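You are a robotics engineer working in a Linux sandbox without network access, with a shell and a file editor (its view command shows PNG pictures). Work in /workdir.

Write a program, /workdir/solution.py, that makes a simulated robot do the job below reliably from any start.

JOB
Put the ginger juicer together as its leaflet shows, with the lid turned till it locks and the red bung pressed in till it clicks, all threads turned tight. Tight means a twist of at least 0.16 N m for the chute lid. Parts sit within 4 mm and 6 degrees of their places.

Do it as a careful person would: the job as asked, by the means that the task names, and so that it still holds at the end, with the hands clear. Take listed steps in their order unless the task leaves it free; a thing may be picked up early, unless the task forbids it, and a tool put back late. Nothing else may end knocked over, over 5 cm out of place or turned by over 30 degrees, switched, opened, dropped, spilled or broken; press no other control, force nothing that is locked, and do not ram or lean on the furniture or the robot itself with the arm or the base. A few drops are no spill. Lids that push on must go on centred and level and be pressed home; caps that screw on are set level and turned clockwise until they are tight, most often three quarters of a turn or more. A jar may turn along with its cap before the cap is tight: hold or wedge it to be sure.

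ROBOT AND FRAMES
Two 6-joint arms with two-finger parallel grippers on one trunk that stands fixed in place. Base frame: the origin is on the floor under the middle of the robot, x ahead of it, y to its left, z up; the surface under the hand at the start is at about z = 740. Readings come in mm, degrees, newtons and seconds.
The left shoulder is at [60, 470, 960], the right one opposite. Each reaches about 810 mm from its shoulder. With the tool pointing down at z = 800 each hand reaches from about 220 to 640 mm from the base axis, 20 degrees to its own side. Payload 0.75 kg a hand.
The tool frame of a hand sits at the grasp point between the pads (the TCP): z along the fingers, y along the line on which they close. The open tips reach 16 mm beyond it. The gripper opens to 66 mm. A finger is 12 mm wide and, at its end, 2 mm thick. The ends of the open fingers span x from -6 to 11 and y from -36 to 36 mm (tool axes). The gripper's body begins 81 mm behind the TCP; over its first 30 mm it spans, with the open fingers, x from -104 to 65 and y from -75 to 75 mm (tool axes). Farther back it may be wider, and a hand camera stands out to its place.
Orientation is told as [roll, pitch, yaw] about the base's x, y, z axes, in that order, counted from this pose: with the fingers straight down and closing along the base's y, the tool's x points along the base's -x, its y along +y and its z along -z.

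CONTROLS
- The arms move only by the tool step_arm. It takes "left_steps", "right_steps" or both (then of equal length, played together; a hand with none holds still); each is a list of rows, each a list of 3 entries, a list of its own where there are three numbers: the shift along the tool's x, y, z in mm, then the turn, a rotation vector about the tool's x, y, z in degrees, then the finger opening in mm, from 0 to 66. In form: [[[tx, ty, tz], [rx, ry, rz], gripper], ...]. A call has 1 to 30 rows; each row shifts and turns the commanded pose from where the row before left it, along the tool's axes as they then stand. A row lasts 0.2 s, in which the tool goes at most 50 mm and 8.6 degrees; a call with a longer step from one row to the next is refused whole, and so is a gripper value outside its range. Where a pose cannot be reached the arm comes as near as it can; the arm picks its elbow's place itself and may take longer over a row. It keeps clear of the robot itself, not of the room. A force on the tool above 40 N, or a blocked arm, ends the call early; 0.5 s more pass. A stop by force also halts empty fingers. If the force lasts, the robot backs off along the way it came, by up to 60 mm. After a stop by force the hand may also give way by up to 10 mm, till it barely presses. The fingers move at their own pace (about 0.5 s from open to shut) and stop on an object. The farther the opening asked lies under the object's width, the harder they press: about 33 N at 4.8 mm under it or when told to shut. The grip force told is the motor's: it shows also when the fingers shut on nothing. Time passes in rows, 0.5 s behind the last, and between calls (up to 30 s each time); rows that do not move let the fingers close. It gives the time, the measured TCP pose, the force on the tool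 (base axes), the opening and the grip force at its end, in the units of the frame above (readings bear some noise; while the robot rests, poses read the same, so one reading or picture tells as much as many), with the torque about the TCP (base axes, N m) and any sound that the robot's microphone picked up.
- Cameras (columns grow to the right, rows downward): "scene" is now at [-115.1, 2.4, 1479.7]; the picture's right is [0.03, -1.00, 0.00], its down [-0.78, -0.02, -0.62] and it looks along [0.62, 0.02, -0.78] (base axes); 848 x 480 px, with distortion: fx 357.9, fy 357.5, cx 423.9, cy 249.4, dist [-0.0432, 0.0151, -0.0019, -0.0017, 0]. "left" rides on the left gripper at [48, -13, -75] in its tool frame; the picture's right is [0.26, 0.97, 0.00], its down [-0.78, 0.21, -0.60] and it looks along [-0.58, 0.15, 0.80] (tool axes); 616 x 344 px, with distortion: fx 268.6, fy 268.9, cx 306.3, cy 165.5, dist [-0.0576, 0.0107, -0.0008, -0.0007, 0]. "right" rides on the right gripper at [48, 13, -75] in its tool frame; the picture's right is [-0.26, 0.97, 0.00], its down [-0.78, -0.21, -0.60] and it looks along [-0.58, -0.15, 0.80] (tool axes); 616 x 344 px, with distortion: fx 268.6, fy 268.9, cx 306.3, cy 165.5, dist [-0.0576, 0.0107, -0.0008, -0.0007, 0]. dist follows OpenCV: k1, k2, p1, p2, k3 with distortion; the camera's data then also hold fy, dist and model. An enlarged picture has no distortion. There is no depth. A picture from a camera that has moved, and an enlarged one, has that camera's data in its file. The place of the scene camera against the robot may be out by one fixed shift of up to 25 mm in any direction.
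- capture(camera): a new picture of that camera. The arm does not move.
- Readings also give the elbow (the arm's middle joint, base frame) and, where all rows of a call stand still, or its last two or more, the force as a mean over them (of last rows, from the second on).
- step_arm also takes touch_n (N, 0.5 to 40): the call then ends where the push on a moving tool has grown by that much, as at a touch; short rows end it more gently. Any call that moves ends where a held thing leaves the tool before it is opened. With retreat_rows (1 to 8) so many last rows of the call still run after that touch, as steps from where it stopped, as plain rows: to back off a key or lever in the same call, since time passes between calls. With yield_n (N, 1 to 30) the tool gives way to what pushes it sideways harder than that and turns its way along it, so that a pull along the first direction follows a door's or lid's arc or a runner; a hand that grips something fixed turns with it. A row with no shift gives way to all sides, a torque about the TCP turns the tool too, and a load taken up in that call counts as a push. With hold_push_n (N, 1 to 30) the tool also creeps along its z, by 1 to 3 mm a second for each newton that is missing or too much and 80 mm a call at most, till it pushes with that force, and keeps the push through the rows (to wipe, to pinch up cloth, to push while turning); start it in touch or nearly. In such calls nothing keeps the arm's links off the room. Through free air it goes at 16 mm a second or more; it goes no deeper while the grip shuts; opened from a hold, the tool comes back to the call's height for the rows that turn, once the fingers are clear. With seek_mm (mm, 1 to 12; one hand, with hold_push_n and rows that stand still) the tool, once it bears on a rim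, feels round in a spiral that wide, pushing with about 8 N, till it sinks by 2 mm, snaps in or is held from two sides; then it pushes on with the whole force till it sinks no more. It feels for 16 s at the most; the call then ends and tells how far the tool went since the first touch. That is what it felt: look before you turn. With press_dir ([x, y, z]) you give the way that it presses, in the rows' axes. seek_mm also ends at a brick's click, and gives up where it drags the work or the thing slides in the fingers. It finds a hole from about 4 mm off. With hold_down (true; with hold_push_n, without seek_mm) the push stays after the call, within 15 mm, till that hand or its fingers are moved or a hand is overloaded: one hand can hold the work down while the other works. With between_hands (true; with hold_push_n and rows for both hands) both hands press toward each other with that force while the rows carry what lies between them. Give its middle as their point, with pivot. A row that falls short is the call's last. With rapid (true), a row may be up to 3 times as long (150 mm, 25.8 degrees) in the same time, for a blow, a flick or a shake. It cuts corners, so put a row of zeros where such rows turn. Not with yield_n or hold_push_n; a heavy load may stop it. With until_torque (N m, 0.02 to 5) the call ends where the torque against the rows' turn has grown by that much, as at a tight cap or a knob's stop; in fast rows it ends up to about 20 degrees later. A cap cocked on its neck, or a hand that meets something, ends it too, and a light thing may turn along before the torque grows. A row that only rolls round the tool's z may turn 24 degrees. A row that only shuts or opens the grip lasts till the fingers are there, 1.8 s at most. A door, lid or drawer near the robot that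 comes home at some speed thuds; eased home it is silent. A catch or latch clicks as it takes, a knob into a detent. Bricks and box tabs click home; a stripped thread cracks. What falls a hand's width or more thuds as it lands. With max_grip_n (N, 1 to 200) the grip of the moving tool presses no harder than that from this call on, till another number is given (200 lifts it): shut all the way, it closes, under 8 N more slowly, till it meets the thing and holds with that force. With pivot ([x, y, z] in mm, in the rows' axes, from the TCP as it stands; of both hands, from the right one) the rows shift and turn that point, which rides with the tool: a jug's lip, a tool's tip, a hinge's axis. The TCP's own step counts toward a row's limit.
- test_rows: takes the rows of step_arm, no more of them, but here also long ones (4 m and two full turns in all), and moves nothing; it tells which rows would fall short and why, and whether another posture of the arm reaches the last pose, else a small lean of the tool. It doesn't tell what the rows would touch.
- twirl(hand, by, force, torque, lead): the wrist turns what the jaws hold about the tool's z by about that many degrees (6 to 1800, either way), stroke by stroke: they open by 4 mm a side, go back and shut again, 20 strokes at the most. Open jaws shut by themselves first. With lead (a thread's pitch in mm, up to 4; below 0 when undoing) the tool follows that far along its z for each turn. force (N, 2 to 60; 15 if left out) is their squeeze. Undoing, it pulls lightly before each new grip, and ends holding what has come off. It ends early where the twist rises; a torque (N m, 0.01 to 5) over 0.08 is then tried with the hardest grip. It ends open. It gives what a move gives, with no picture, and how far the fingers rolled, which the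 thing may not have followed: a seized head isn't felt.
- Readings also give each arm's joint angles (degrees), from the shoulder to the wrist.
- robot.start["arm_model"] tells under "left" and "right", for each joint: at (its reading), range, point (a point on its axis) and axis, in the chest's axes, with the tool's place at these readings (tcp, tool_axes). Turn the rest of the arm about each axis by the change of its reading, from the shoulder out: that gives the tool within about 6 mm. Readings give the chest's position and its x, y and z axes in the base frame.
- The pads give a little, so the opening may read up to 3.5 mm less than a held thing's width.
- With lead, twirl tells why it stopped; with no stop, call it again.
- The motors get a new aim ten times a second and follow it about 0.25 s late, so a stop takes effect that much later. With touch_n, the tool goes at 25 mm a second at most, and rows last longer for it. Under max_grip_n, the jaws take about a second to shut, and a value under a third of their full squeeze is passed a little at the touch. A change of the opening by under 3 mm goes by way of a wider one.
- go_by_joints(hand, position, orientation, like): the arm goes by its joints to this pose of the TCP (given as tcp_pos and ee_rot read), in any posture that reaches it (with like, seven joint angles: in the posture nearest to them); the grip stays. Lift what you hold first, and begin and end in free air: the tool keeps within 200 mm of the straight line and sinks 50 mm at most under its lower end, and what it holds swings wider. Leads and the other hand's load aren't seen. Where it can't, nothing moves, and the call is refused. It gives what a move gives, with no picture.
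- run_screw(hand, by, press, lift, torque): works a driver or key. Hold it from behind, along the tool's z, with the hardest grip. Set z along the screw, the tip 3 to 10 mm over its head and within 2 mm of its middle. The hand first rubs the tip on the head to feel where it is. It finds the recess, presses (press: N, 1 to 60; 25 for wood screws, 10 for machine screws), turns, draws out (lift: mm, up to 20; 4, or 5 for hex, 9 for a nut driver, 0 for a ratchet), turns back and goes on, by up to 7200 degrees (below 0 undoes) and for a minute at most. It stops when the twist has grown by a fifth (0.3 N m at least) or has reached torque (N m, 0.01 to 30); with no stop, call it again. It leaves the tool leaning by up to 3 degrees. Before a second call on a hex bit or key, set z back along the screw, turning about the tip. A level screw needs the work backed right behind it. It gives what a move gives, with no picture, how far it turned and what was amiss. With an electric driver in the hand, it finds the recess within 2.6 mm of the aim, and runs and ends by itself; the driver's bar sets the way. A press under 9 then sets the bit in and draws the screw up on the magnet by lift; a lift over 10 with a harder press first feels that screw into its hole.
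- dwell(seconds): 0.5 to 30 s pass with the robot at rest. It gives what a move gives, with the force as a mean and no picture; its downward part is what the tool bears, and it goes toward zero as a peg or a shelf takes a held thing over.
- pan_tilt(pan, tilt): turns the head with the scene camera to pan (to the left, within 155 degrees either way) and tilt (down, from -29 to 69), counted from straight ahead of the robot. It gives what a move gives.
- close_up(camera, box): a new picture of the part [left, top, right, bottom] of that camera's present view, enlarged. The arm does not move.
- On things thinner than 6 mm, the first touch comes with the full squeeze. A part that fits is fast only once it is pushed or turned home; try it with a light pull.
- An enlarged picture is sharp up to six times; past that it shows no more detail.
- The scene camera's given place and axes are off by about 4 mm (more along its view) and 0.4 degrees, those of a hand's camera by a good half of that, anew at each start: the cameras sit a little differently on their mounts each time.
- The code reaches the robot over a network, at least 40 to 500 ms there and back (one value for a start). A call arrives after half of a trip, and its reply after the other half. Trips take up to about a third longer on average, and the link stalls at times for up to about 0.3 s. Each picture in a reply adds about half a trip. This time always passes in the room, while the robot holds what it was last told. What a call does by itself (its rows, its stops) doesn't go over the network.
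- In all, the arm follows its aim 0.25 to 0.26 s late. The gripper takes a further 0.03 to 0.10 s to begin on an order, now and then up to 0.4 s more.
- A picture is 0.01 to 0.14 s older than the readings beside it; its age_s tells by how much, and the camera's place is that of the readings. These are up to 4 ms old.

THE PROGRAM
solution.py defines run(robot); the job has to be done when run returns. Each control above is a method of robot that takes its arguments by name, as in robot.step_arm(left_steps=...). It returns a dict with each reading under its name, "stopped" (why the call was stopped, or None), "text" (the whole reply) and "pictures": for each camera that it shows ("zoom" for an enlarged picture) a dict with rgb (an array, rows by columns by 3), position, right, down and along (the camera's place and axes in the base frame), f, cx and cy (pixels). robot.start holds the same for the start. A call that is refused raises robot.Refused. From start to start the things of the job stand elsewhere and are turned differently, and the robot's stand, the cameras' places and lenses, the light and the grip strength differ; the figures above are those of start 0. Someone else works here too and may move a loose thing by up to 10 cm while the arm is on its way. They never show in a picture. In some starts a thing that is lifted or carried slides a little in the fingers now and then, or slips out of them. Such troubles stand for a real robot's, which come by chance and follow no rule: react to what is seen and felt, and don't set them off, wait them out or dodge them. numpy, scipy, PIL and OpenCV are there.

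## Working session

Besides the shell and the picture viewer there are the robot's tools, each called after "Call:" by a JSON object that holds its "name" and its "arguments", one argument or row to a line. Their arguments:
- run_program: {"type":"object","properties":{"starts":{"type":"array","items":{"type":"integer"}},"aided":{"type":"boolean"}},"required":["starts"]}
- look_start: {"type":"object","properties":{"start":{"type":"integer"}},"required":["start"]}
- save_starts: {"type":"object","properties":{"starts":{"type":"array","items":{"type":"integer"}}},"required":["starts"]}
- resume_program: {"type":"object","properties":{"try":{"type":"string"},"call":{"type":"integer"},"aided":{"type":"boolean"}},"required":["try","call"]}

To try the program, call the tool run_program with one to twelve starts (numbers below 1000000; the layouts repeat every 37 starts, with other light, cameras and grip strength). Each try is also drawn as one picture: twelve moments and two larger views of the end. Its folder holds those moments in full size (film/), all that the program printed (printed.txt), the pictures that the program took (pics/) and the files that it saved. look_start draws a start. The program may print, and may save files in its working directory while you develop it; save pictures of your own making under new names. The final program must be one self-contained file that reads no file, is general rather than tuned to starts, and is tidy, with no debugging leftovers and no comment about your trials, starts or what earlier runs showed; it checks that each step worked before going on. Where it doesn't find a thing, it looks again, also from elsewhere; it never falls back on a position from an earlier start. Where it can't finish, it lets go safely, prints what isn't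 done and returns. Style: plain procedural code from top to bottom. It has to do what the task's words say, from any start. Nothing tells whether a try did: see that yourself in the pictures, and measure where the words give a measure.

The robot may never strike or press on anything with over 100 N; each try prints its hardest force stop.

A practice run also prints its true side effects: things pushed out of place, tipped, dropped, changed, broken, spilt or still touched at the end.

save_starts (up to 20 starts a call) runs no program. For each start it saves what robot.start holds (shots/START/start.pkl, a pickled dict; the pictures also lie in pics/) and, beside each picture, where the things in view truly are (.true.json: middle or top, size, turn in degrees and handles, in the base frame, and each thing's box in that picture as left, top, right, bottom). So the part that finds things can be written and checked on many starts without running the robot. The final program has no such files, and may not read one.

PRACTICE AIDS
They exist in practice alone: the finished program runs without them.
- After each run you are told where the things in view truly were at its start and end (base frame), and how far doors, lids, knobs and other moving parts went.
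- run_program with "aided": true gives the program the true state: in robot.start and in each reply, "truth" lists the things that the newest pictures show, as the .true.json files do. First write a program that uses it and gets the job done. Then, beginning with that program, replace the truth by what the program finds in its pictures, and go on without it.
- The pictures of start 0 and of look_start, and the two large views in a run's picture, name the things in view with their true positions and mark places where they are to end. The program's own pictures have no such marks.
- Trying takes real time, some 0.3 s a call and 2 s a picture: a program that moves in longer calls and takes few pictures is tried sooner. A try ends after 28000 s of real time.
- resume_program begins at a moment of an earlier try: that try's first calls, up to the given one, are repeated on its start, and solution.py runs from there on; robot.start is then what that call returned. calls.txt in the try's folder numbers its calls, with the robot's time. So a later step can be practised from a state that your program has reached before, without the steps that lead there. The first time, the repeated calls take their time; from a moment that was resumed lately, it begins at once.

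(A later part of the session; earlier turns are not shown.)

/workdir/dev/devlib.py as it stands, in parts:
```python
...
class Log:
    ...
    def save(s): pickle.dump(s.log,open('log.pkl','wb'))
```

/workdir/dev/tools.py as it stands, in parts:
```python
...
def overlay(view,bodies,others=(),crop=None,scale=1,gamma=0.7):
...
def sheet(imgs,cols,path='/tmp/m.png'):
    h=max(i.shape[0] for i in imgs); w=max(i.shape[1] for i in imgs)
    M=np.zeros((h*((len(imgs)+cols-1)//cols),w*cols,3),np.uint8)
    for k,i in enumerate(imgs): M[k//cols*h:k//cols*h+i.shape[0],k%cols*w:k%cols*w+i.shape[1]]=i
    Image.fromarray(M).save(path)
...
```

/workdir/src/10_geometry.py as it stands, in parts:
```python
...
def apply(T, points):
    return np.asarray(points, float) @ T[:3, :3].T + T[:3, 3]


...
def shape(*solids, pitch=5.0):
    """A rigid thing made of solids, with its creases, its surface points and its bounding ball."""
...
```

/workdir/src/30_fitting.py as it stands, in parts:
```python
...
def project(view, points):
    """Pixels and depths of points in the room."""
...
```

```bash
cd /workdir; cat dev/load.py dev/tools.py dev/devlib.py dev/pshapes.py; cat dev/par.json
```

```text
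import glob as _g
for _f in sorted(_g.glob('/workdir/src/*.py'))+['/workdir/dev/tools.py']:
    exec(compile(open(_f).read(),_f,'exec'),globals())
import json, glob, pickle, os, time
from PIL import Image
np.set_printoptions(precision=2,suppress=True,linewidth=200)
def load_view(path):
    path=path.replace('.png','')
    p=json.load(open(path+'.json')); p['rgb']=np.array(Image.open(path+'.png').convert('RGB')); return view_of(p)
def overlay(view,bodies,others=(),crop=None,scale=1,gamma=0.7):
    img=((np.clip(view['image'],0,255)/255)**gamma*255).astype(np.uint8)
    E=[edges_in(view,b,list(bodies)+list(others)) for b in bodies]
    x0=y0=0
    if crop is not None:
        if np.isscalar(crop):
            c=project(view,apply(bodies[0]['T'],bodies[0]['shape']['middle']))[0][0]; x0,y0=int(c[0]-crop/2),int(c[1]-crop/2); w=h=crop
        else: x0,y0,w,h=crop
        img=cv2.warpAffine(img,np.float32([[1,0,-x0],[0,1,-y0]]),(w,h))
    img=cv2.resize(img,None,fx=scale,fy=scale,interpolation=cv2.INTER_CUBIC)
    for P,px,n in E:
        if not len(px): continue
        off,st=edge_peaks(edge_profiles(view,px,n,5),5); met=((np.abs(off)<1.1)&(st>0.15)).any(1)
        for (u,v),m in zip(px,met):
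            cv2.circle(img,(int(((u-x0+.5)*scale-.5)*16),int(((v-y0+.5)*scale-.5)*16)),18,(0,90,255) if m else (255,0,255),-1,cv2.LINE_AA,4)
    return img
def sheet(imgs,cols,path='/tmp/m.png'):
    h=max(i.shape[0] for i in imgs); w=max(i.shape[1] for i in imgs)
    M=np.zeros((h*((len(imgs)+cols-1)//cols),w*cols,3),np.uint8)
    for k,i in enumerate(imgs): M[k//cols*h:k//cols*h+i.shape[0],k%cols*w:k%cols*w+i.shape[1]]=i
    Image.fromarray(M).save(path)
KEY={'juicer base':'base','juice cup':'juice cup','froth sieve':'sieve','pulp cup':'pulp cup','juicing bowl':'bowl','wiper cage':'cage','strainer screen':'strainer','juicer auger':'auger','feed hopper':'hopper','ginger pusher':'pusher','spout bung':'bung','chute lid':'lid','bung holder':'holder','juicer prep board':'board'}
def truth_of(s):
    out={}
    for c in ('scene','left','right'):
        for t in json.load(open(f'/workdir/shots/{s%37}/pics/000_{c}.true.json'))['things']:
            if t['name'] in KEY: out[KEY[t['name']]]=t
    return out
import numpy as np, pickle, time
from scipy.spatial.transform import Rotation as Rot
R0=np.diag([-1.,1,-1])
def read_pose(r,h):
    T=np.eye(4); T[:3,:3]=Rot.from_euler('xyz',r[h+'_ee_rot'],degrees=True).as_matrix()@R0; T[:3,3]=r[h+'_tcp_pos']; return T
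def rpy(R): return Rot.from_matrix(R@R0.T).as_euler('xyz',degrees=True)
def pose(p,yaw=0,tilt=0,roll=0):
    T=np.eye(4); T[:3,:3]=Rot.from_euler('ZY',[yaw,-tilt],degrees=True).as_matrix()@R0@Rot.from_euler('z',roll,degrees=True).as_matrix(); T[:3,3]=p; return T
def rows(A,B,w,mm=40,deg=7):
    rv=Rot.from_matrix(A[:3,:3].T@B[:3,:3]).as_rotvec()
    n=int(max(1,np.ceil(np.linalg.norm(B[:3,3]-A[:3,3])/mm),np.ceil(np.degrees(np.linalg.norm(rv))/deg)))
    out=[]
    for i in range(n):
        R=A[:3,:3]@Rot.from_rotvec(rv*i/n).as_matrix()
        out.append([(R.T@(B[:3,3]-A[:3,3])/n).tolist(),np.degrees(rv/n).tolist(),w])
    return out
class Log:
    def __init__(s,robot): s.r=robot; s.log=[('start',{},s.strip(robot.start))]; s.start=robot.start; s.Refused=robot.Refused
    def strip(s,r): return {k:({c:{a:b for a,b in p.items() if a!='rgb'} for c,p in v.items()} if k=='pictures' else v) for k,v in r.items() if k not in('scene','left','right','zoom')}
    def __getattr__(s,n):
        def f(**k):
            t=time.time(); r=getattr(s.r,n)(**k); d=s.strip(r); d['wall']=time.time()-t; s.log.append((n,k,d)); return r
        return f
    def save(s): pickle.dump(s.log,open('log.pkl','wb'))
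# parametric shapes for measuring
def m_cup(p,c='green'): return [lathe([(0,0),(p['r']-p['cb'],0),(p['r'],p['cb']),(p['r'],p['h']),(p['ri'],p['h']),(p['ri'],3),(0,3)],c)]
def m_sieve(p): return [lathe([(0,0),(p['rb']-p['cb'],0),(p['rb'],p['cb']),(p['rb'],p['z1']),(p['r'],p['z1']),(p['r'],p['h']),(p['ri'],p['h']),(p['rm'],p['zm']),(p['rf'],p['zf']),(0,p['zf'])],'grey')]
def m_hopper(p): return [lathe([(p['rh'],0),(p['rb']-p['cb'],0),(p['rb'],p['cb']),(p['rb'],p['z1']),(p['r2'],p['z1']),(p['r'],p['z2']),(p['r'],p['h']),(p['ri'],p['h']),(p['ri'],p['zm']),(p['rh'],p['zh'])],'white')]
def m_strainer(p): return [lathe([(p['rf'],0),(p['r']-p['cb'],0),(p['r'],p['cb']),(p['r'],p['h']),(p['rt'],p['h']),(p['ri'],p['h']-p['ct']),(p['ri'],p['zf']),(p['rf'],p['zf'])],'dark')]
def m_cage(p):
    s=[lathe([(p['ri'],p['z2']),(p['r'],p['z2']),(p['r'],p['h']),(p['rt'],p['h']),(p['ri'],p['h']-p['ct'])],'orange'),
       lathe([(p['ri'],0),(p['r']-p['cb'],0),(p['r'],p['cb']),(p['r'],p['z1']),(p['ri'],p['z1'])],'orange')]
    return s
def m_lid(p): return [lathe([(p['rs'],0),(p['r'],0),(p['r'],p['z1']),(p['r2'],p['z2']),(p['rc'],p['z2']),(p['rc'],p['h']),(p['rt'],p['h']),(p['ri'],p['h']-p['ct']),(p['ri'],p['zs']),(p['rs'],p['zs'])],'dark')]
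def m_bung(p): return [lathe([(0,0),(p['rs']-p['cb'],0),(p['rs'],p['cb']),(p['rs'],p['z1']),(p['r'],p['z1']),(p['r'],p['h']-p['ct']),(p['rt'],p['h']),(0,p['h'])],'red')]
def m_pusher(p): return [lathe([(0,0),(p['rs']-p['cb'],0),(p['rs'],p['cb']),(p['rs'],p['z1']),(p['r'],p['z1']),(p['r'],p['z2']),(p['rk'],p['z2']),(p['rk'],p['h']-p['ct']),(p['rt'],p['h']),(0,p['h'])],'green')]
def m_auger(p): return [lathe([(0,0),(p['r0'],0),(p['r1'],p['z1']),(p['rp'],p['z1']),(p['rp'],p['h']-p['ct']),(p['rt'],p['h']),(0,p['h'])],'brown')]
def m_bowl(p): return [lathe([(p['rh'],0),(p['r']-p['cb'],0),(p['r'],p['cb']),(p['r'],p['h']),(p['ri'],p['h']),(p['ri'],p['zf']),(p['rh'],p['zf'])],'clear'),
    box((-p['gx'],-43),(-p['gy'],p['gy']),(p['g0'],p['g1']),'green'),
    lathe([(p['si'],p['g1']),(p['sr'],p['g1']),(p['sr'],p['sh']),(p['st'],p['sh']),(p['si'],p['sh']-p['sc'])],'green',at=(-p['sx'],0)),
    box((43,p['bx']),(-p['by'],p['by']),(p['b0'],p['b1']),'dark'),box((-p['lx'],p['lx']),(43,p['ly']),(p['l0'],p['l1']),'dark')]
def m_base(p):
    s=[slab(p['hx'],p['hy'],p['cr'],(0,p['t']),'dark'),
       lathe([(0,p['t']),(p['r'],p['t']),(p['r'],p['z1']),(p['r2'],p['z2']),(p['rs'],p['z2']),(p['rs'],p['h']),(p['rt'],p['h']),(p['ri'],p['h']-p['ct']),(p['ri'],p['zf']),(0,p['zf'])],'white'),
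       lathe([(0,p['zf']),(p['sr'],p['zf']),(p['sr'],p['s1']),(p['st'],p['sh']),(0,p['sh'])],'grey'),
       box((-p['fx'],p['fx']),(p['fy0'],p['fy1']),(p['f0'],p['f1']),'dark')]
    for k in (-1,1):
        s.append(lathe([(p['qi'],p['t']),(p['qr'],p['t']),(p['qr'],p['qh']),(p['qt'],p['qh']),(p['qi'],p['qh']-p['qc'])],'dark',at=(k*p['qx'],0)))
        s.append(block([(k*x,y,z) for y in (p['py0'],p['py1']) for x,z in ((p['pi'],p['f1']),(p['po'],p['f1']),(p['po'],p['ph']),(p['pt'],p['ph']),(p['pi'],p['pc']))],'dark'))
    return s
def m_board(p): return [slab(p['hx'],p['hy'],p['cr'],(0,12),'wood')]
def m_holder(p): return [lathe([(7,0),(p['r'],0),(p['r'],p['h']),(7,p['h'])],'wood')]
MAKE={'juice cup':m_cup,'pulp cup':lambda p:m_cup(p,'dark'),'sieve':m_sieve,'hopper':m_hopper,'strainer':m_strainer,'cage':m_cage,'lid':m_lid,'bung':m_bung,'pusher':m_pusher,'auger':m_auger,'bowl':m_bowl,'base':m_base,'board':m_board,'holder':m_holder}
cup=dict(r=28.5,cb=1.6,h=72,ri=25.3)
PAR={'juice cup':dict(cup),'pulp cup':dict(cup),
 'sieve':dict(rb=23,cb=2,z1=14,r=29,h=24,ri=25,rm=20.75,zm=14.2,rf=18.75,zf=4.5),
 'hopper':dict(rh=15.5,rb=19,cb=1.5,z1=14,r2=23,z2=20,r=29.5,h=32,ri=25.8,zm=20,zh=18.8),
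 'strainer':dict(rf=27,r=33.6,cb=2,h=55.5,rt=31.5,ri=30.2,ct=1.5,zf=8.5),
 'cage':dict(ri=35,z2=40,r=39.7,h=50,rt=36.3,ct=1.6,cb=1.8,z1=7),
 'lid':dict(rs=45.5,r=49.4,z1=13.7,r2=48,z2=15,rc=24,h=53,rt=21,ri=19.5,ct=1.5,zs=10),
 'bung':dict(rs=5.5,cb=1.5,z1=8,r=10.5,h=22,ct=1.8,rt=9),
 'pusher':dict(rs=13.7,cb=1.3,z1=44,r=21,z2=49,rk=11,h=78,ct=2,rt=9),
 'auger':dict(r0=22,r1=16,z1=40,rp=8,h=55.2,ct=1.3,rt=6.7),
 'bowl':dict(rh=7.5,r=44.5,cb=1.5,h=62,ri=41.5,zf=3,gx=92,gy=12,g0=12,g1=27,si=5.6,sr=10,sh=35,st=6.6,sc=1,sx=80,bx=90,by=15,b0=18,b1=42,lx=4.5,ly=63.5,l0=12,l1=40),
 'base':dict(hx=136,hy=60,cr=32,t=8.5,r=58,z1=80,r2=52.5,z2=100,rs=51.3,h=109,rt=47.3,ri=45.5,ct=2.5,zf=101,sr=5,s1=123,st=2,sh=128,fx=14,fy0=53,fy1=65,f0=60,f1=100,qi=30,qr=34,qh=16,qt=31.5,qc=1.5,qx=99,py0=54,py1=65,pi=6,po=13,ph=128,pt=10,pc=122),
 'board':dict(hx=380,hy=167.5,cr=8),'holder':dict(r=16,h=14)}
if os.path.exists('/workdir/dev/par.json'): 
    for n,p in json.load(open('/workdir/dev/par.json')).items(): PAR[n].update({k:v for k,v in p.items() if k in PAR[n]})
OFF={'base':[0,-2.5,0],'bowl':[1,-9.5,0]}
def true_T(t,n):
    R=turn([0,0,t['yaw']]); return frame(np.array([*t['centre'][:2],t['foot_top_z'][0]])+R@np.array(OFF.get(n,[0,0,0.])),R)
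def finger_mask(s,g=1.2):
    def ring(z,x0,x1,y0,y1): return [(x,s*y,z) for x in (x0-g,x1+g) for y in (y0-g,y1+g)]
    return shape(block(ring(16+g,-1.5,8.3,-1.2,1.1)+ring(-31,-19.7,17.9,3.6,22.4)+ring(-36,-21.6,19,4.1,23.5),'dark',drawn=False),
      block(ring(-36,-21.6,19,4.1,23.5)+ring(-46,-26,27,5.2,25.3)+ring(-54,-27,28.5,6,26)+ring(-60,-19,19,6.4,26)+ring(-72,-19,19,6.4,26),'dark',drawn=False))
FM={s:finger_mask(s,2.0) for s in (-1,1)}
def fingers(T,w): return [dict(shape=FM[s],T=T@frame([0,s*w/2,0])) for s in (-1,1)]
{"juice cup": {"r": 28.42, "cb": 1.2, "h": 71.92, "ri": 25.37}, "pulp cup": {"r": 28.4, "cb": 1.39, "h": 71.91, "ri": 25.41}, "sieve": {"rb": 21.8, "cb": 2.34, "z1": 13.94, "r": 29.16, "h": 24.09, "ri": 24.89, "rm": 20.75, "zm": 14.2, "rf": 18.89, "zf": 4.14}, "hopper": {"rh": 15.69, "rb": 18.85, "cb": 1.4, "z1": 14.0, "r2": 23.0, "z2": 19.88, "r": 29.51, "h": 32.05, "ri": 25.85, "zm": 20.16, "zh": 18.41}, "strainer": {"rf": 29.35, "r": 33.65, "cb": 4.74, "h": 55.72, "rt": 31.29, "ri": 30.3, "ct": 1.5, "zf": 4.67}, "cage": {"ri": 34.95, "z2": 39.99, "r": 39.73, "h": 49.88, "rt": 36.11, "ct": 1.57, "cb": 2.77, "z1": 6.77}, "lid": {"rs": 45.5, "r": 49.12, "z1": 12.64, "r2": 48.05, "z2": 14.63, "rc": 24.39, "h": 53.29, "rt": 20.96, "ri": 19.82, "ct": 1.59, "zs": 10.47}, "bung": {"rs": 5.5, "cb": 1.5, "z1": 8.0, "r": 10.41, "h": 22.17, "ct": 1.9, "rt": 9.2}, "pusher": {"rs": 14.25, "cb": 1.76, "z1": 43.81, "r": 20.93, "z2": 48.51, "rk": 10.39, "h": 77.83, "ct": 0.01, "rt": 10.04}, "auger": {"r0": 23.68, "r1": 16.03, "z1": 40.04, "rp": 7.98, "h": 53.95, "ct": 1.3, "rt": 8.06}, "bowl": {"rh": 8.85, "r": 44.56, "cb": 1.77, "h": 61.24, "ri": 40.92, "zf": 5.22, "gx": 91.56, "gy": 11.73, "g0": 13.49, "g1": 24.43, "si": 6.09, "sr": 10.46, "sh": 33.84, "st": 6.08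, "sc": 0.17, "sx": 77.29, "bx": 89.39, "by": 14.65, "b0": 14.23, "b1": 39.69, "lx": 4.55, "ly": 63.6, "l0": 12.52, "l1": 35.94}, "base": {"hx": 135.74, "hy": 59.79, "cr": 33.22, "t": 9.44, "r": 58.16, "z1": 81.88, "r2": 51.86, "z2": 99.39, "rs": 51.18, "h": 109.06, "rt": 47.59, "ri": 45.58, "ct": 3.05, "zf": 99.97, "sr": 5.44, "s1": 120.94, "st": 2.72, "sh": 125.1, "fx": 13.16, "fy0": 53.28, "fy1": 64.82, "f0": 59.6, "f1": 94.31, "qi": 29.56, "qr": 34.06, "qh": 17.0, "qt": 30.94, "qc": 2.33, "qx": 99.1, "py0": 53.36, "py1": 64.95, "pi": 5.97, "po": 13.9, "ph": 127.79, "pt": 9.71, "pc": 121.02}, "board": {"hx": 379.42, "hy": 167.15, "cr": 8.36}, "holder": {"r": 15.92, "h": 13.87}}
```

```bash
cd /workdir; cat solution.py; cat dev/shape_fit.py dev/show_vs.py dev/err_model.py dev/hand_fit.py dev/hand_data.py; ls runs/010_start31 runs/009_start0; ls shots/0 shots/0/pics
```

```text
import sys; sys.path.insert(0,'/workdir/dev')
exec(open('/workdir/dev/load.py').read())
from devlib import Log
def run(robot):
    robot=Log(robot)
    r=robot.start
    Q={h:joints_for(h,read_pose(r,h)) for h in HANDS}
    for h in HANDS: print(Q[h],r[h+'_joint angles'])
    def go(h,q,w=66):
        for n in range(1,200):
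            P=[tool_at(h,Q[h]+(q-Q[h])*i/n) for i in range(n+1)]
            D=[inverse(a)@b for a,b in zip(P,P[1:])]
            if max(np.linalg.norm(d[:3,3]) for d in D)<40 and max(np.linalg.norm(turn_of(d[:3,:3])) for d in D)<7.5: break
        R=[[d[:3,3].tolist(),turn_of(d[:3,:3]).tolist(),w] for d in D]+[[[0,0,0],[0,0,0],w]]*2
        Q[h]=q
        while R:
            r=robot.step_arm(**{h+'_steps':R[:30]}); R=R[30:]
            if r['stopped']: print('STOP',r['stopped'])
        return r
    park={h:joints_for(h,frame([200,s*500,1100],TOOL_DOWN)) for h,s in (('left',1),('right',-1))}
    for h in HANDS: go(h,park[h])
    robot.pan_tilt(pan=0,tilt=50)
    r=robot.capture(camera='scene')
    T={KEY[t['name']]:t for t in r['truth'] if t['name'] in KEY}
    json.dump(T,open('truth.json','w'))
    rng=np.random.default_rng(1)
    shots=[]
    for h,names in (('left',['cage','bowl','strainer','auger','base']),('right',['lid','bung','pusher','hopper','sieve','base'])):
        for n in names:
            c=np.array(T[n]['centre']); 
            if n=='base': c[2]=850
            k=0
            for tilt,roll in [(0,0),(25,0),(45,0),(35,180),(20,90)]*(2 if n=='base' else 1):
                for _ in range(200):
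                    az=bearing(c-SHOULDER[h])+rng.uniform(-50,50)
                    R=about_z(az)@about_y(-tilt)@TOOL_DOWN@about_z(roll+(rng.uniform(-90,90) if tilt==0 else 0))
                    d=max(100 if n=='base' else 60,(900-c[2])/-R[2,2])
                    P=frame(c-d*R[:,2]-R[:,0]*(d-75)*-0.25,R)
                    q=joints_for(h,P)
                    if q is not None and P[2,3]>890 and P[0,3]>200: break
                else: print('skip',h,n,tilt); continue
                up=lambda q: next((u for dz in (70,40,20) if (u:=joints_for(h,frame(tool_at(h,q)[:3,3]+dz*UP,tool_at(h,q)[:3,:3]))) is not None),q)
                go(h,up(Q[h])); go(h,up(q)); r=go(h,q)
                r=robot.capture(camera=h); v=view_of(r['pictures'][h]); i=len(robot.log)-1
                u,w=project(v,c)[0][0]; u=np.clip(u,154,616-154); w=np.clip(w,86,344-86)
                robot.close_up(camera=h,box=[u-154,w-86,u+154,w+86])
                shots.append((h,n,i,q.tolist()))
        go(h,up(Q[h])); go(h,park[h])
    json.dump(shots,open('shots.json','w'))
    robot.save()
exec(open('/workdir/dev/hand_data.py').read())
import sys
from scipy.spatial import cKDTree
RES=pickle.load(open('/workdir/dev/hand_fit.pkl','rb'))
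O=pickle.load(open('/workdir/dev/calib1.pkl','rb'))
def small(v): v['image']=v['image'].astype(np.uint8); return v
def big(v): return dict(v,image=v['image'].astype(np.float32))
SH={n:shape(*MAKE[n](PAR[n])) for n in PAR}
SETS=[]   # (bodies, [(view, occluders)])
for s in (31,22):
    S,tr=hand_shots(s); tr['board']=truth_of(s)['board']
    B={n:dict(shape=SH[n],T=true_T(t,n)) for n,t in tr.items() if t['tilt']==0}
    V=[]
    for k,x in enumerate(S):
        r=RES[s,k]
        if r['sup']<0.45: continue
        z=small(load_view(x['zoom'])); z['T']=r['C']; V.append((z,fingers(r['T'],66)))
    SETS.append((B,V))
for s in O:
    tr=truth_of(s); B={n:dict(shape=SH[n],T=true_T(t,n)) for n,t in tr.items() if t['tilt']==0}; V=[]
    for n,f in O[s]['files'].items():
        v=small(load_view(f)); v['T']=O[s]['D']@v['T']; V.append((v,[]))
    SETS.append((B,V))
def views_of(n):
    out=[]
    for B,V in SETS:
        if n not in B: continue
        for v,F in V:
            c=apply(B[n]['T'],SH[n]['middle']); px,d=project(v,c)
            if (in_picture(v,px,d,-100 if n=='base' else 10)[0] and d[0]/v['f'][0]<0.55) or n=='board': out.append((v,dict(B[n]),[b for m,b in B.items() if m!=n]+F))
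    return out
def refine(n,sig,fixed=()):
    keys=[k for k in PAR[n] if k not in fixed]; p0=dict(PAR[n]); state=np.zeros(len(keys))
    VS=views_of(n)
    for it in range(4):
        form=shape(*MAKE[n](PAR[n]),pitch=15); pert=[shape(*MAKE[n]({**PAR[n],k:PAR[n][k]+0.01}),pitch=15) for k in keys]
        Js=[];Os=[];Ss=[];sup=[]
        for v,b,oth in VS:
            v=big(v); b['shape']=form
            if n!='board':
                r=fit([v],[b],[freedom([b],apply(b['T'],form['middle']),[.4,.4,.1] if it<2 else .25,[.1,.1,.3])],oth,guesses=4,rounds=2); sup.append(r[0][0])
            P,px,nr=edges_in(v,b,oth)
            if len(P)<20: continue
            eye=apply(inverse(b['T']),v['T'][:3,3]); L=apply(inverse(b['T']),P)
            pull=np.column_stack([((project(v,P+0.1*e)[0]-px)*nr).sum(1)*10 for e in np.eye(3)])@b['T'][:3,:3]
            J=[]
            for f in pert:
                Q=outline_of(f,eye)[:,:3]; d,i=cKDTree(Q).query(L); J.append(np.where(d<0.05,((Q[i]-L)*pull).sum(1)/0.01,0))
            span=14 if it<2 else 6
            off,st=edge_peaks(edge_profiles(v,px,nr,span),span); Js.append(np.array(J).T*sig);Os.append(off);Ss.append(st)
        J,off,st=np.vstack(Js),np.vstack(Os),np.vstack(Ss)
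        w=[[4,3,3,2,2,1.5],[3,2,1.5,1.5,1,1],[1.5,1,1,1],[1,1,.8,.8]][it]
        step,_,info=climb(J,off,st,state,np.zeros((1,len(keys))),w,0.1)
        state+=step[0]
        for k,x in zip(keys,state): PAR[n][k]=round(p0[k]+x*sig,2)
    sd=np.sqrt(np.diag(np.linalg.inv(info[0])))*sig
    print(n,len(VS),'sup',np.round(np.mean(sup or [0]),2),' '.join(f"{k}={PAR[n][k]}"+('?' if e>0.25 else '') for k,e in zip(keys,sd)))
    form=shape(*MAKE[n](PAR[n]))
    for v,b,o in VS: b['shape']=form
    return VS
if __name__=='__main__':
    ALL={}
    for n in sys.argv[1:] or PAR:
        ALL[n]=refine(n,1.5)
    json.dump(PAR,open('/workdir/dev/par.json','w'))
    pickle.dump({n:[x for x in VS if x[0]['image'].shape[1]==616][:8]+[x for x in VS if x[0]['image'].shape[1]!=616][:4] for n,VS in ALL.items() if n!='board'},open('/tmp/vs.pkl','wb'))
exec(open('/workdir/dev/hand_data.py').read())
import sys
A=pickle.load(open('/tmp/vs.pkl','rb'))
ims=[]
for a in sys.argv[1:]:
    n,idx=a.split(':')
    VS=sorted(A[n],key=lambda x:np.linalg.norm(x[0]['T'][:3,3]-x[1]['T'][:3,3])/x[0]['f'][0])
    for i in idx.split(','):
        v,b,o=VS[int(i)]; v=dict(v,image=v['image'].astype(np.float32))
        px=project(v,apply(b['T'],b['shape']['skin'][:,:3]))[0]; lo=np.maximum(px.min(0)-8,0); hi=np.minimum(px.max(0)+8,v['image'].shape[1::-1])
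        w,h=(hi-lo).astype(int); k=min(600/w,440/h)
        ims.append(overlay(v,[b],o,crop=(int(lo[0]),int(lo[1]),w,h),scale=k))
sheet(ims,3)
exec(open('/workdir/dev/hand_data.py').read())
RES=pickle.load(open('/workdir/dev/hand_fit.pkl','rb'))
def grav(h,q):
    u,f,w,t=links(h,q); J=[(UP,u[:3,3]),(u[:3,1],u[:3,3]),(u[:3,1],f[:3,3]),(f[:3,2],w[:3,3]),(w[:3,1],w[:3,3]),(t[:3,2],t[:3,3])]
    M=[(0.8,apply(u,[0,0,200]),1),(0.75,apply(f,[0,0,170]),2),(0.8,apply(t,[-10,0,-110]),5)]
    return np.array([sum(m*9.81*np.cross((p-c)/1000,-UP)@a for m,p,k in M if k>=j) for j,(a,c) in enumerate(J)])
def feats(x,which):
    h,q,T=x['hand'],x['q'],x['T0']; J=jacobian(h,q); R=T[:3,:3]; Z=np.zeros((3,3)); F={}
    F['joint']=J
    F['toolrot']=np.vstack([Z,R]); F['toolpos']=np.vstack([R,Z])
    F['pos']=np.vstack([np.eye(3),Z]); F['rot']=np.vstack([Z,np.eye(3)])
    F['flex']=(J*grav(h,q))[:,1:5]
    F['gsign']=(J*np.tanh(grav(h,q)/0.05))[:,1:5]
    F['lash']=J*np.tanh(x['lag']/0.05)
    F['gain']=J*q/100
    F['sin']=np.hstack([J*np.sin(np.radians(q)),J*np.cos(np.radians(q))])
    F['len']=np.vstack([np.column_stack([l[:3,2] for l in links(h,q)[:2]]),np.zeros((3,2))])
    return np.hstack([F[w] for w in which])
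for s in (31,22):
    S,_=hand_shots(s)
    for k,x in enumerate(S): RES[s,k]['lag']=x['q']-RES[s,k]['q']
if __name__=='__main__':
  W=np.array([1,1,1,4,4,4.])
  for s in (31,22):
    for h in HANDS:
        X=[x for (ss,k),x in RES.items() if ss==s and x['hand']==h and x['sup']>0.45]
        print(s,h,len(X),'lag mean',np.mean([x['lag'] for x in X],0),'sd',np.std([x['lag'] for x in X],0))
        for which in (['joint'],['joint','toolrot','toolpos'],['joint','toolrot','toolpos','pos','rot'],['joint','toolrot','toolpos','flex'],['joint','toolrot','toolpos','lash'],['joint','toolrot','toolpos','gain'],['joint','toolrot','toolpos','gsign'],['joint','toolrot','toolpos','flex','lash','gsign']):
            A=np.vstack([feats(x,which)*W[:,None] for x in X]); b=np.concatenate([x['e']*W for x in X])
            c=np.linalg.solve(A.T@A+0.05*np.eye(A.shape[1]),A.T@b); r=(b-A@c).reshape(-1,6)/W
            print('  ','+'.join(which[1:]).replace('toolrot+toolpos','T'),np.sqrt((r**2).mean(0)).round(2), c.round(2) if 'flex' in which and len(which)>4 else '')
exec(open('/workdir/dev/hand_data.py').read())
RES={}
SH={n:shape(*MAKE[n](PAR[n])) for n in PAR}
for s in (31,22):
    S,tr=hand_shots(s); tr['board']=truth_of(s)['board']
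    B={n:dict(shape=SH[n],T=true_T(t,n)) for n,t in tr.items() if t['tilt']==0}
    for k,x in enumerate(S):
        h=x['hand']; v=load_view(x['wide']); z=load_view(x['zoom']); C0=v['T'].copy()
        T0=read_pose(x['reply'],h)
        F=fingers(T0,66); tool=dict(T=T0.copy())
        t=time.time()
        bs=[b for n,b in B.items() if np.linalg.norm(b['T'][:3,3]-T0[:3,3])<450 or n=='board']
        f=freedom([v,z,tool]+F,T0[:3,3],6,2.5); fit([v],bs,[f],F,guesses=100)
        f=freedom([v,z,tool]+F,T0[:3,3],2,0.7); sup=fit([v,z],bs,[f],F,guesses=20)
        m=sum(a*b for a,b in sup)/sum(b for a,b in sup)
        D=tool['T']; e=np.r_[D[:3,3]-T0[:3,3],turn_of(D[:3,:3]@T0[:3,:3].T)]
        q=joints_for(h,T0,20); dq=np.linalg.solve(jacobian(h,q),e)
        RES[s,k]=dict(hand=h,T0=T0,T=D,C=v['T'],q=q,e=e,dq=dq,doubt=f['doubt'],sup=m)
        if s==31: print(k,h[0],q.round(),e.round(1),'dq',dq.round(1),round(m,2),np.sqrt(np.diag(f['doubt'])).round(1)[[0,3]],round(time.time()-t,1))
pickle.dump(RES,open('/workdir/dev/hand_fit.pkl','wb'))
exec(open('/workdir/dev/load.py').read()); exec(open('/workdir/dev/pshapes.py').read())
def hand_shots(s):
    d=f'/workdir/runs/010_start{s}'
    sh=json.load(open(d+'/shots.json')); tr=json.load(open(d+'/truth.json')); L=pickle.load(open(d+'/log.pkl','rb'))
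    fs=[f for f in sorted(glob.glob(d+'/pics/*.png'))[4:]]
    out=[]
    for k,(h,n,i,q) in enumerate(sh):
        rep=L[i][2] if h+'_tcp_pos' in L[i][2] else L[i-1][2]
        out.append(dict(hand=h,name=n,q=np.array(q),reply=rep,wide=fs[2*k],zoom=fs[2*k+1],cap=L[i][2]))
    return out,tr
runs/009_start0:
calls.txt
film
film.png
names.json
pics
printed.txt
solution.py

runs/010_start31:
calls.txt
film
film.png
log.pkl
pics
printed.txt
shots.json
solution.py
truth.json
shots/0:
pics
start.pkl

shots/0/pics:
000_left.json
000_left.png
000_left.true.json
000_right.json
000_right.png
000_right.true.json
000_scene.json
000_scene.png
000_scene.true.json
```

View /workdir/start0/pics/000_scene.png

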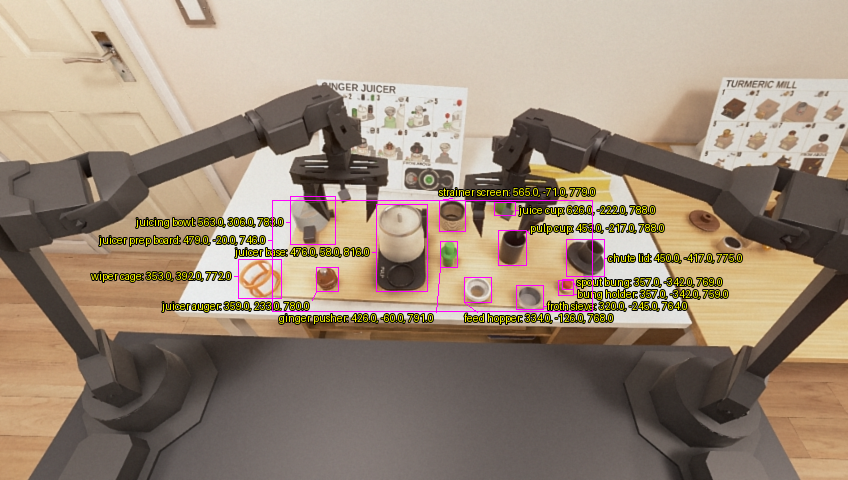

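```bash
cd /workdir; ls runs/003_start0/pics runs/004_start1/pics runs/005_start1/pics pics | head -80; cat shots/0/pics/000_scene.true.json | head -c 3000
```

```text
pics:

runs/003_start0/pics:
000_left.json
000_left.png
000_right.json
000_right.png
000_scene.json
000_scene.png
003_scene.json
003_scene.png
004_zoom.json
004_zoom.png
005_zoom.json
005_zoom.png
006_zoom.json
006_zoom.png
007_zoom.json
007_zoom.png
008_zoom.json
008_zoom.png
009_zoom.json
009_zoom.png
010_zoom.json
010_zoom.png
011_zoom.json
011_zoom.png
012_zoom.json
012_zoom.png
013_zoom.json
013_zoom.png

runs/004_start1/pics:
000_left.json
000_left.png
000_right.json
000_right.png
000_scene.json
000_scene.png
003_scene.json
003_scene.png

runs/005_start1/pics:
000_left.json
000_left.png
000_right.json
000_right.png
000_scene.json
000_scene.png
{"time_s": 0.0, "things": [{"name": "juicer base", "centre": [476.0, 58.0, 816.0], "size": [272.0, 125.0, 128.0], "yaw": -177.0, "tilt": 0, "foot_top_z": [752.0, 880.0], "box": [376, 204, 427, 291]}, {"name": "juice cup", "centre": [626.0, -222.0, 788.0], "size": [57.0, 57.0, 72.0], "yaw": 3.0, "tilt": 0, "foot_top_z": [752.0, 824.0], "box": [494, 202, 515, 215]}, {"name": "froth sieve", "centre": [320.0, -245.0, 764.0], "size": [58.0, 58.0, 24.0], "yaw": 24.0, "tilt": 0, "foot_top_z": [752.0, 776.0], "box": [516, 285, 543, 309]}, {"name": "pulp cup", "centre": [453.0, -217.0, 788.0], "size": [57.0, 57.0, 72.0], "yaw": 36.0, "tilt": 0, "foot_top_z": [752.0, 824.0], "box": [498, 230, 526, 265]}, {"name": "juicing bowl", "centre": [563.0, 306.0, 783.0], "size": [182.0, 108.0, 62.0], "yaw": -169.0, "tilt": 0, "foot_top_z": [752.0, 814.0], "box": [290, 196, 335, 244]}, {"name": "wiper cage", "centre": [353.0, 392.0, 772.0], "size": [79.0, 79.0, 50.0], "yaw": 102.0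, "tilt": 11, "foot_top_z": [738.0, 805.0], "box": [238, 259, 281, 298]}, {"name": "strainer screen", "centre": [565.0, -71.0, 779.0], "size": [68.0, 68.0, 55.0], "yaw": 175.0, "tilt": 0, "foot_top_z": [752.0, 807.0], "box": [439, 200, 465, 231]}, {"name": "juicer auger", "centre": [359.0, 233.0, 780.0], "size": [50.0, 48.0, 56.0], "yaw": 164.0, "tilt": 0, "foot_top_z": [752.0, 807.0], "box": [316, 267, 338, 291]}, {"name": "feed hopper", "centre": [334.0, -126.0, 768.0], "size": [59.0, 59.0, 32.0], "yaw": 143.0, "tilt": 0, "foot_top_z": [752.0, 784.0], "box": [464, 277, 491, 302]}, {"name": "ginger pusher", "centre": [426.0, -60.0, 791.0], "size": [42.0, 42.0, 78.0], "yaw": -14.0, "tilt": 0, "foot_top_z": [752.0, 830.0], "box": [440, 241, 457, 267]}, {"name": "spout bung", "centre": [357.0, -342.0, 769.0], "size": [21.0, 21.0, 22.0], "yaw": -91.0, "tilt": 0, "foot_top_z": [758.0, 780.0], "box": [562, 279, 573, 289]}, {"name": "chute lid", "centre": [450.0, -417.0, 775.0], "size": [99.0, 99.0, 52.0], "yaw": 62.0, "tilt": 11, "foot_top_z": [737.0, 813.0], "box": [566, 239, 604, 276]}, {"name": "bung holder", "centre": [357.0, -342.0, 759.0], "size": [32.0, 30.0, 14.0], "yaw": -91.0, "tilt": 0, "foot_top_z": [752.0, 766.0], "box": [558, 280, 573, 295]}, {"name": "juicer prep board", "centre": [479.0, -20.0, 746.0], "size": [760.0, 335.0, 12.0], "yaw": -91.0, "tilt": 0, "foot_top_z": [740.0, 752.0], "box": [272, 200, 592, 311]}]}
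```

```bash
cd /workdir; python3 -c "
from PIL import Image
import numpy as np
ims=[np.array(Image.open(f'runs/003_start0/pics/{i:03d}_zoom.png').convert('RGB')) for i in range(4,10)]
M=np.vstack([np.hstack(ims[0:2]),np.hstack(ims[2:4]),np.hstack(ims[4:6])])
Image.fromarray(M).save('/tmp/m.png')
"; ls runs/006_start3/pics | head -50
```

```text
000_left.json
000_left.png
000_right.json
000_right.png
000_scene.json
000_scene.png
003_scene.json
003_scene.png
004_zoom.json
004_zoom.png
005_zoom.json
005_zoom.png
006_zoom.json
006_zoom.png
007_zoom.json
007_zoom.png
008_zoom.json
008_zoom.png
009_zoom.json
009_zoom.png
010_zoom.json
010_zoom.png
011_zoom.json
011_zoom.png
012_zoom.json
012_zoom.png
013_zoom.json
013_zoom.png
014_zoom.json
014_zoom.png
015_zoom.json
015_zoom.png
```

View /tmp/m.png

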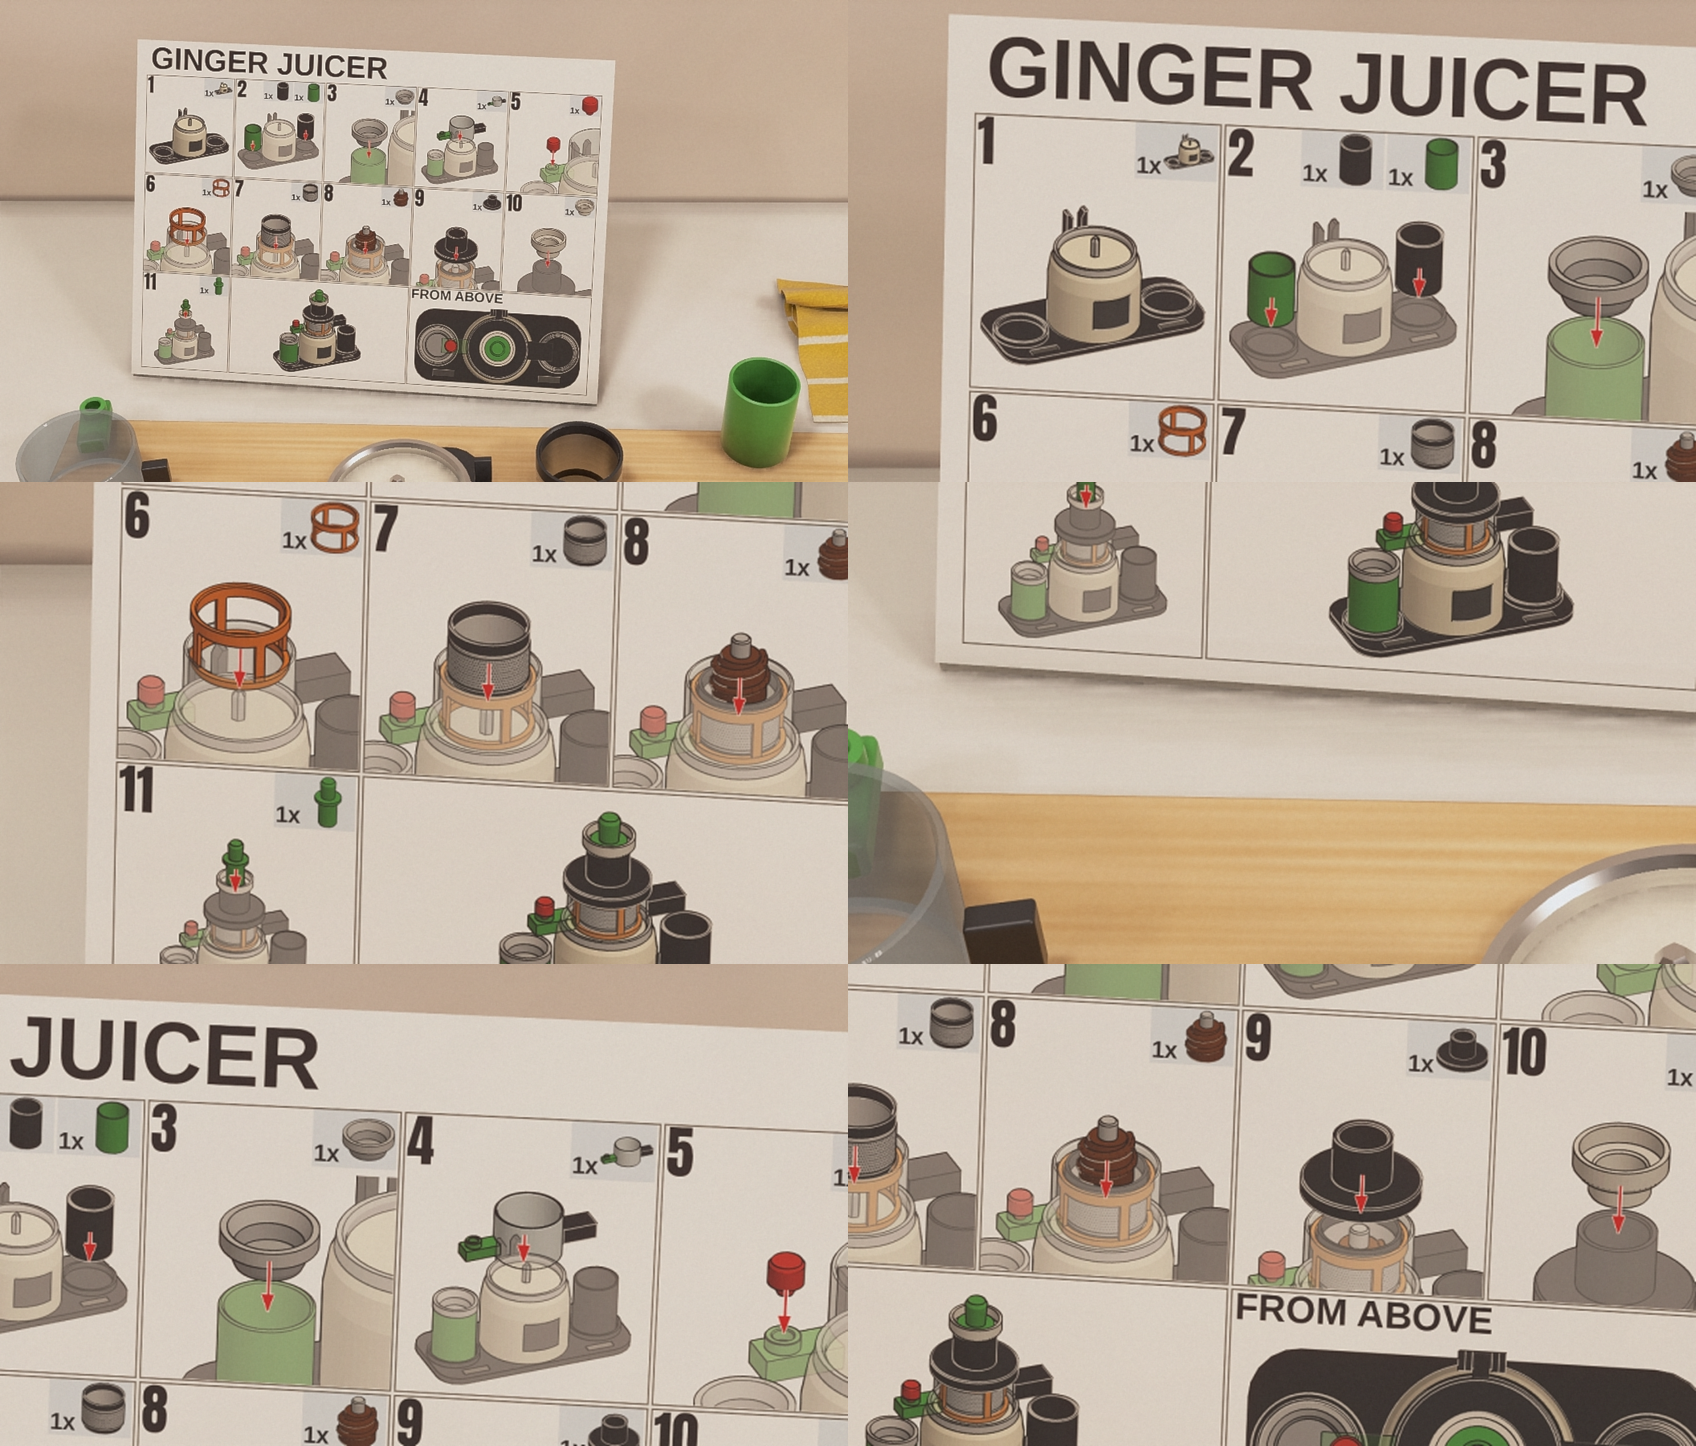

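```bash
cd /workdir; ls -la /tmp/vs.pkl; cat > dev/show_raw.py <<'E'
exec(open('/workdir/dev/hand_data.py').read())
import sys
A=pickle.load(open('/tmp/vs.pkl','rb'))
ims=[]
for a in sys.argv[1:]:
    n,idx=a.split(':')
    VS=sorted(A[n],key=lambda x:np.linalg.norm(x[0]['T'][:3,3]-x[1]['T'][:3,3])/x[0]['f'][0])
    for i in idx.split(','):
        v,b,o=VS[int(i)]; v=dict(v,image=v['image'].astype(np.float32))
        px=project(v,apply(b['T'],b['shape']['skin'][:,:3]))[0]; lo=np.maximum(px.min(0)-14,0); hi=np.minimum(px.max(0)+14,v['image'].shape[1::-1])
        w,h=(hi-lo).astype(int); k=min(500/w,400/h)
        ims.append(overlay(v,[],o,crop=(int(lo[0]),int(lo[1]),w,h),scale=k))
sheet(ims,4)
E
python3 dev/show_raw.py auger:0,1,2,3 strainer:0,1,2,3 cage:0,1,2,3
```

```text
-rw-r--r-- 1 agent agent 77920468 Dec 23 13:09 /tmp/vs.pkl
```

View /tmp/m.png

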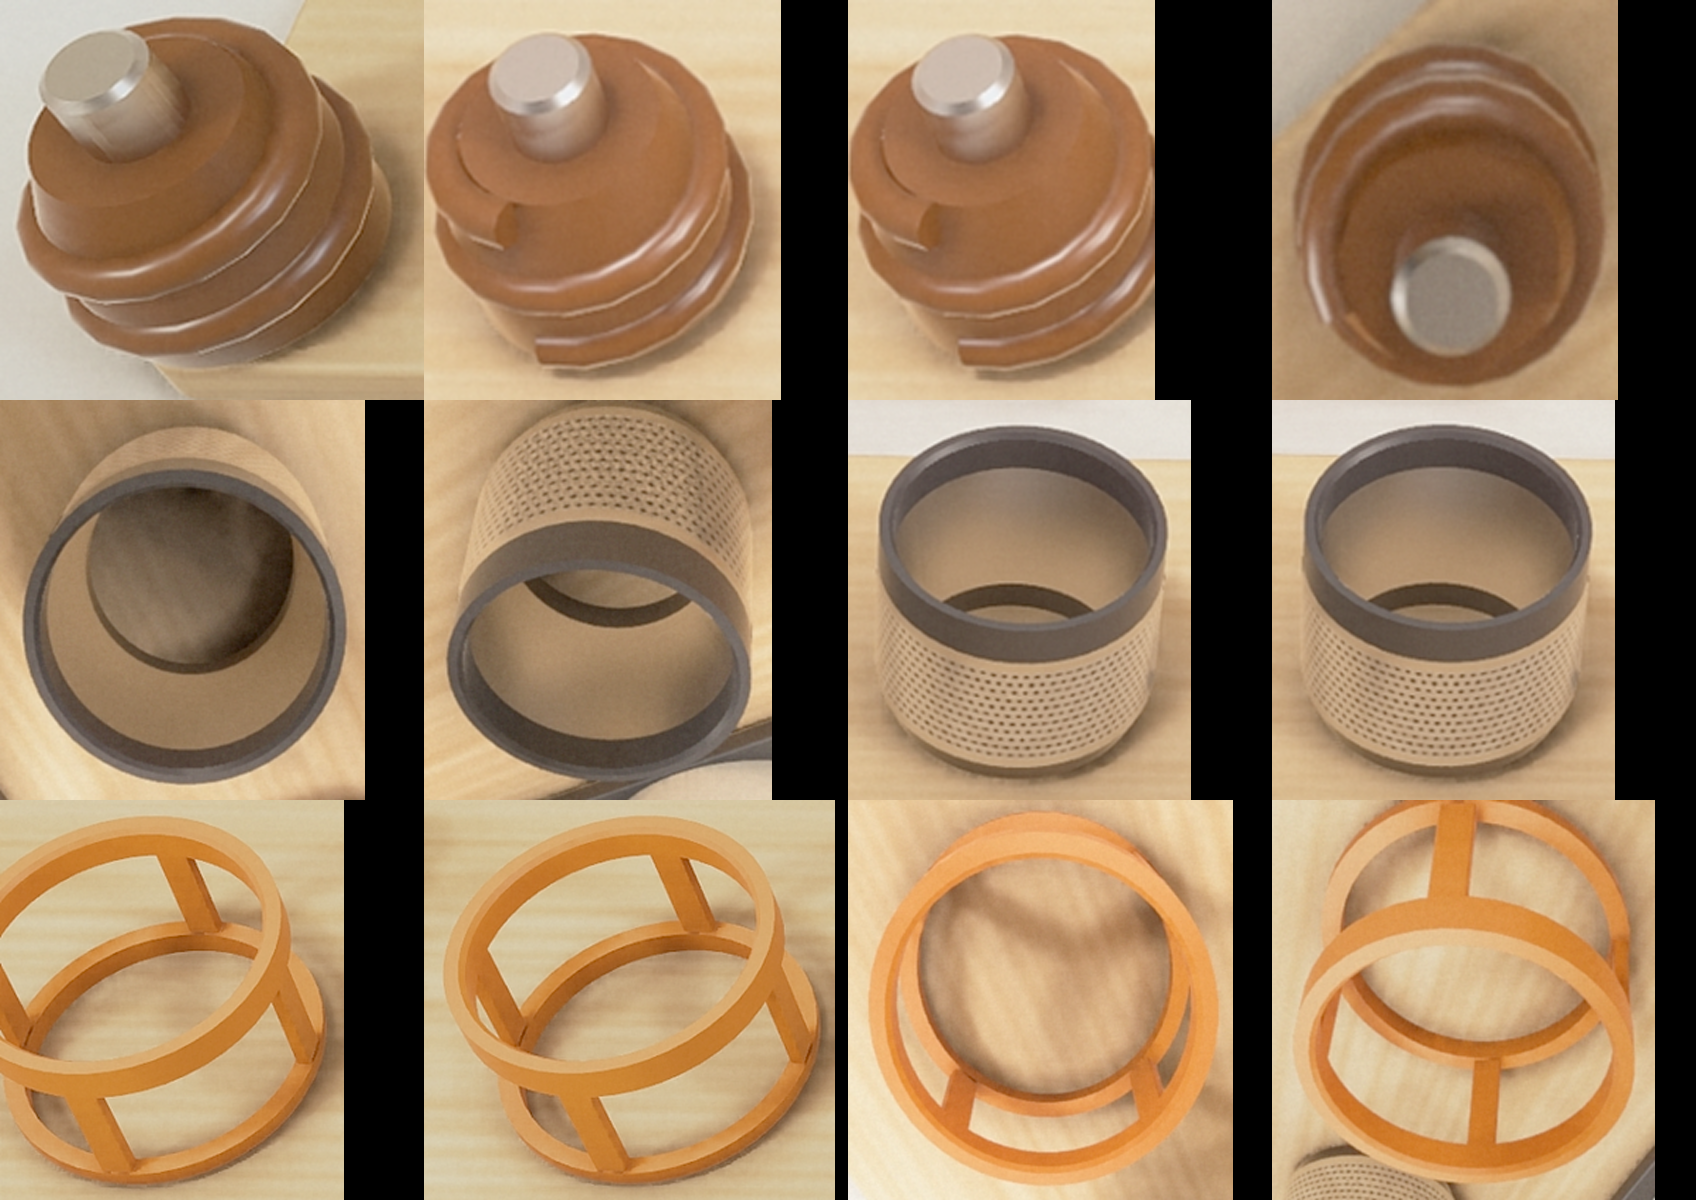

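```bash
cd /workdir; python3 dev/show_raw.py bowl:0,1,2,3,4,5,6,7 lid:0,1,2,3 pusher:0,1,2,3
```

```text
(no output)
```

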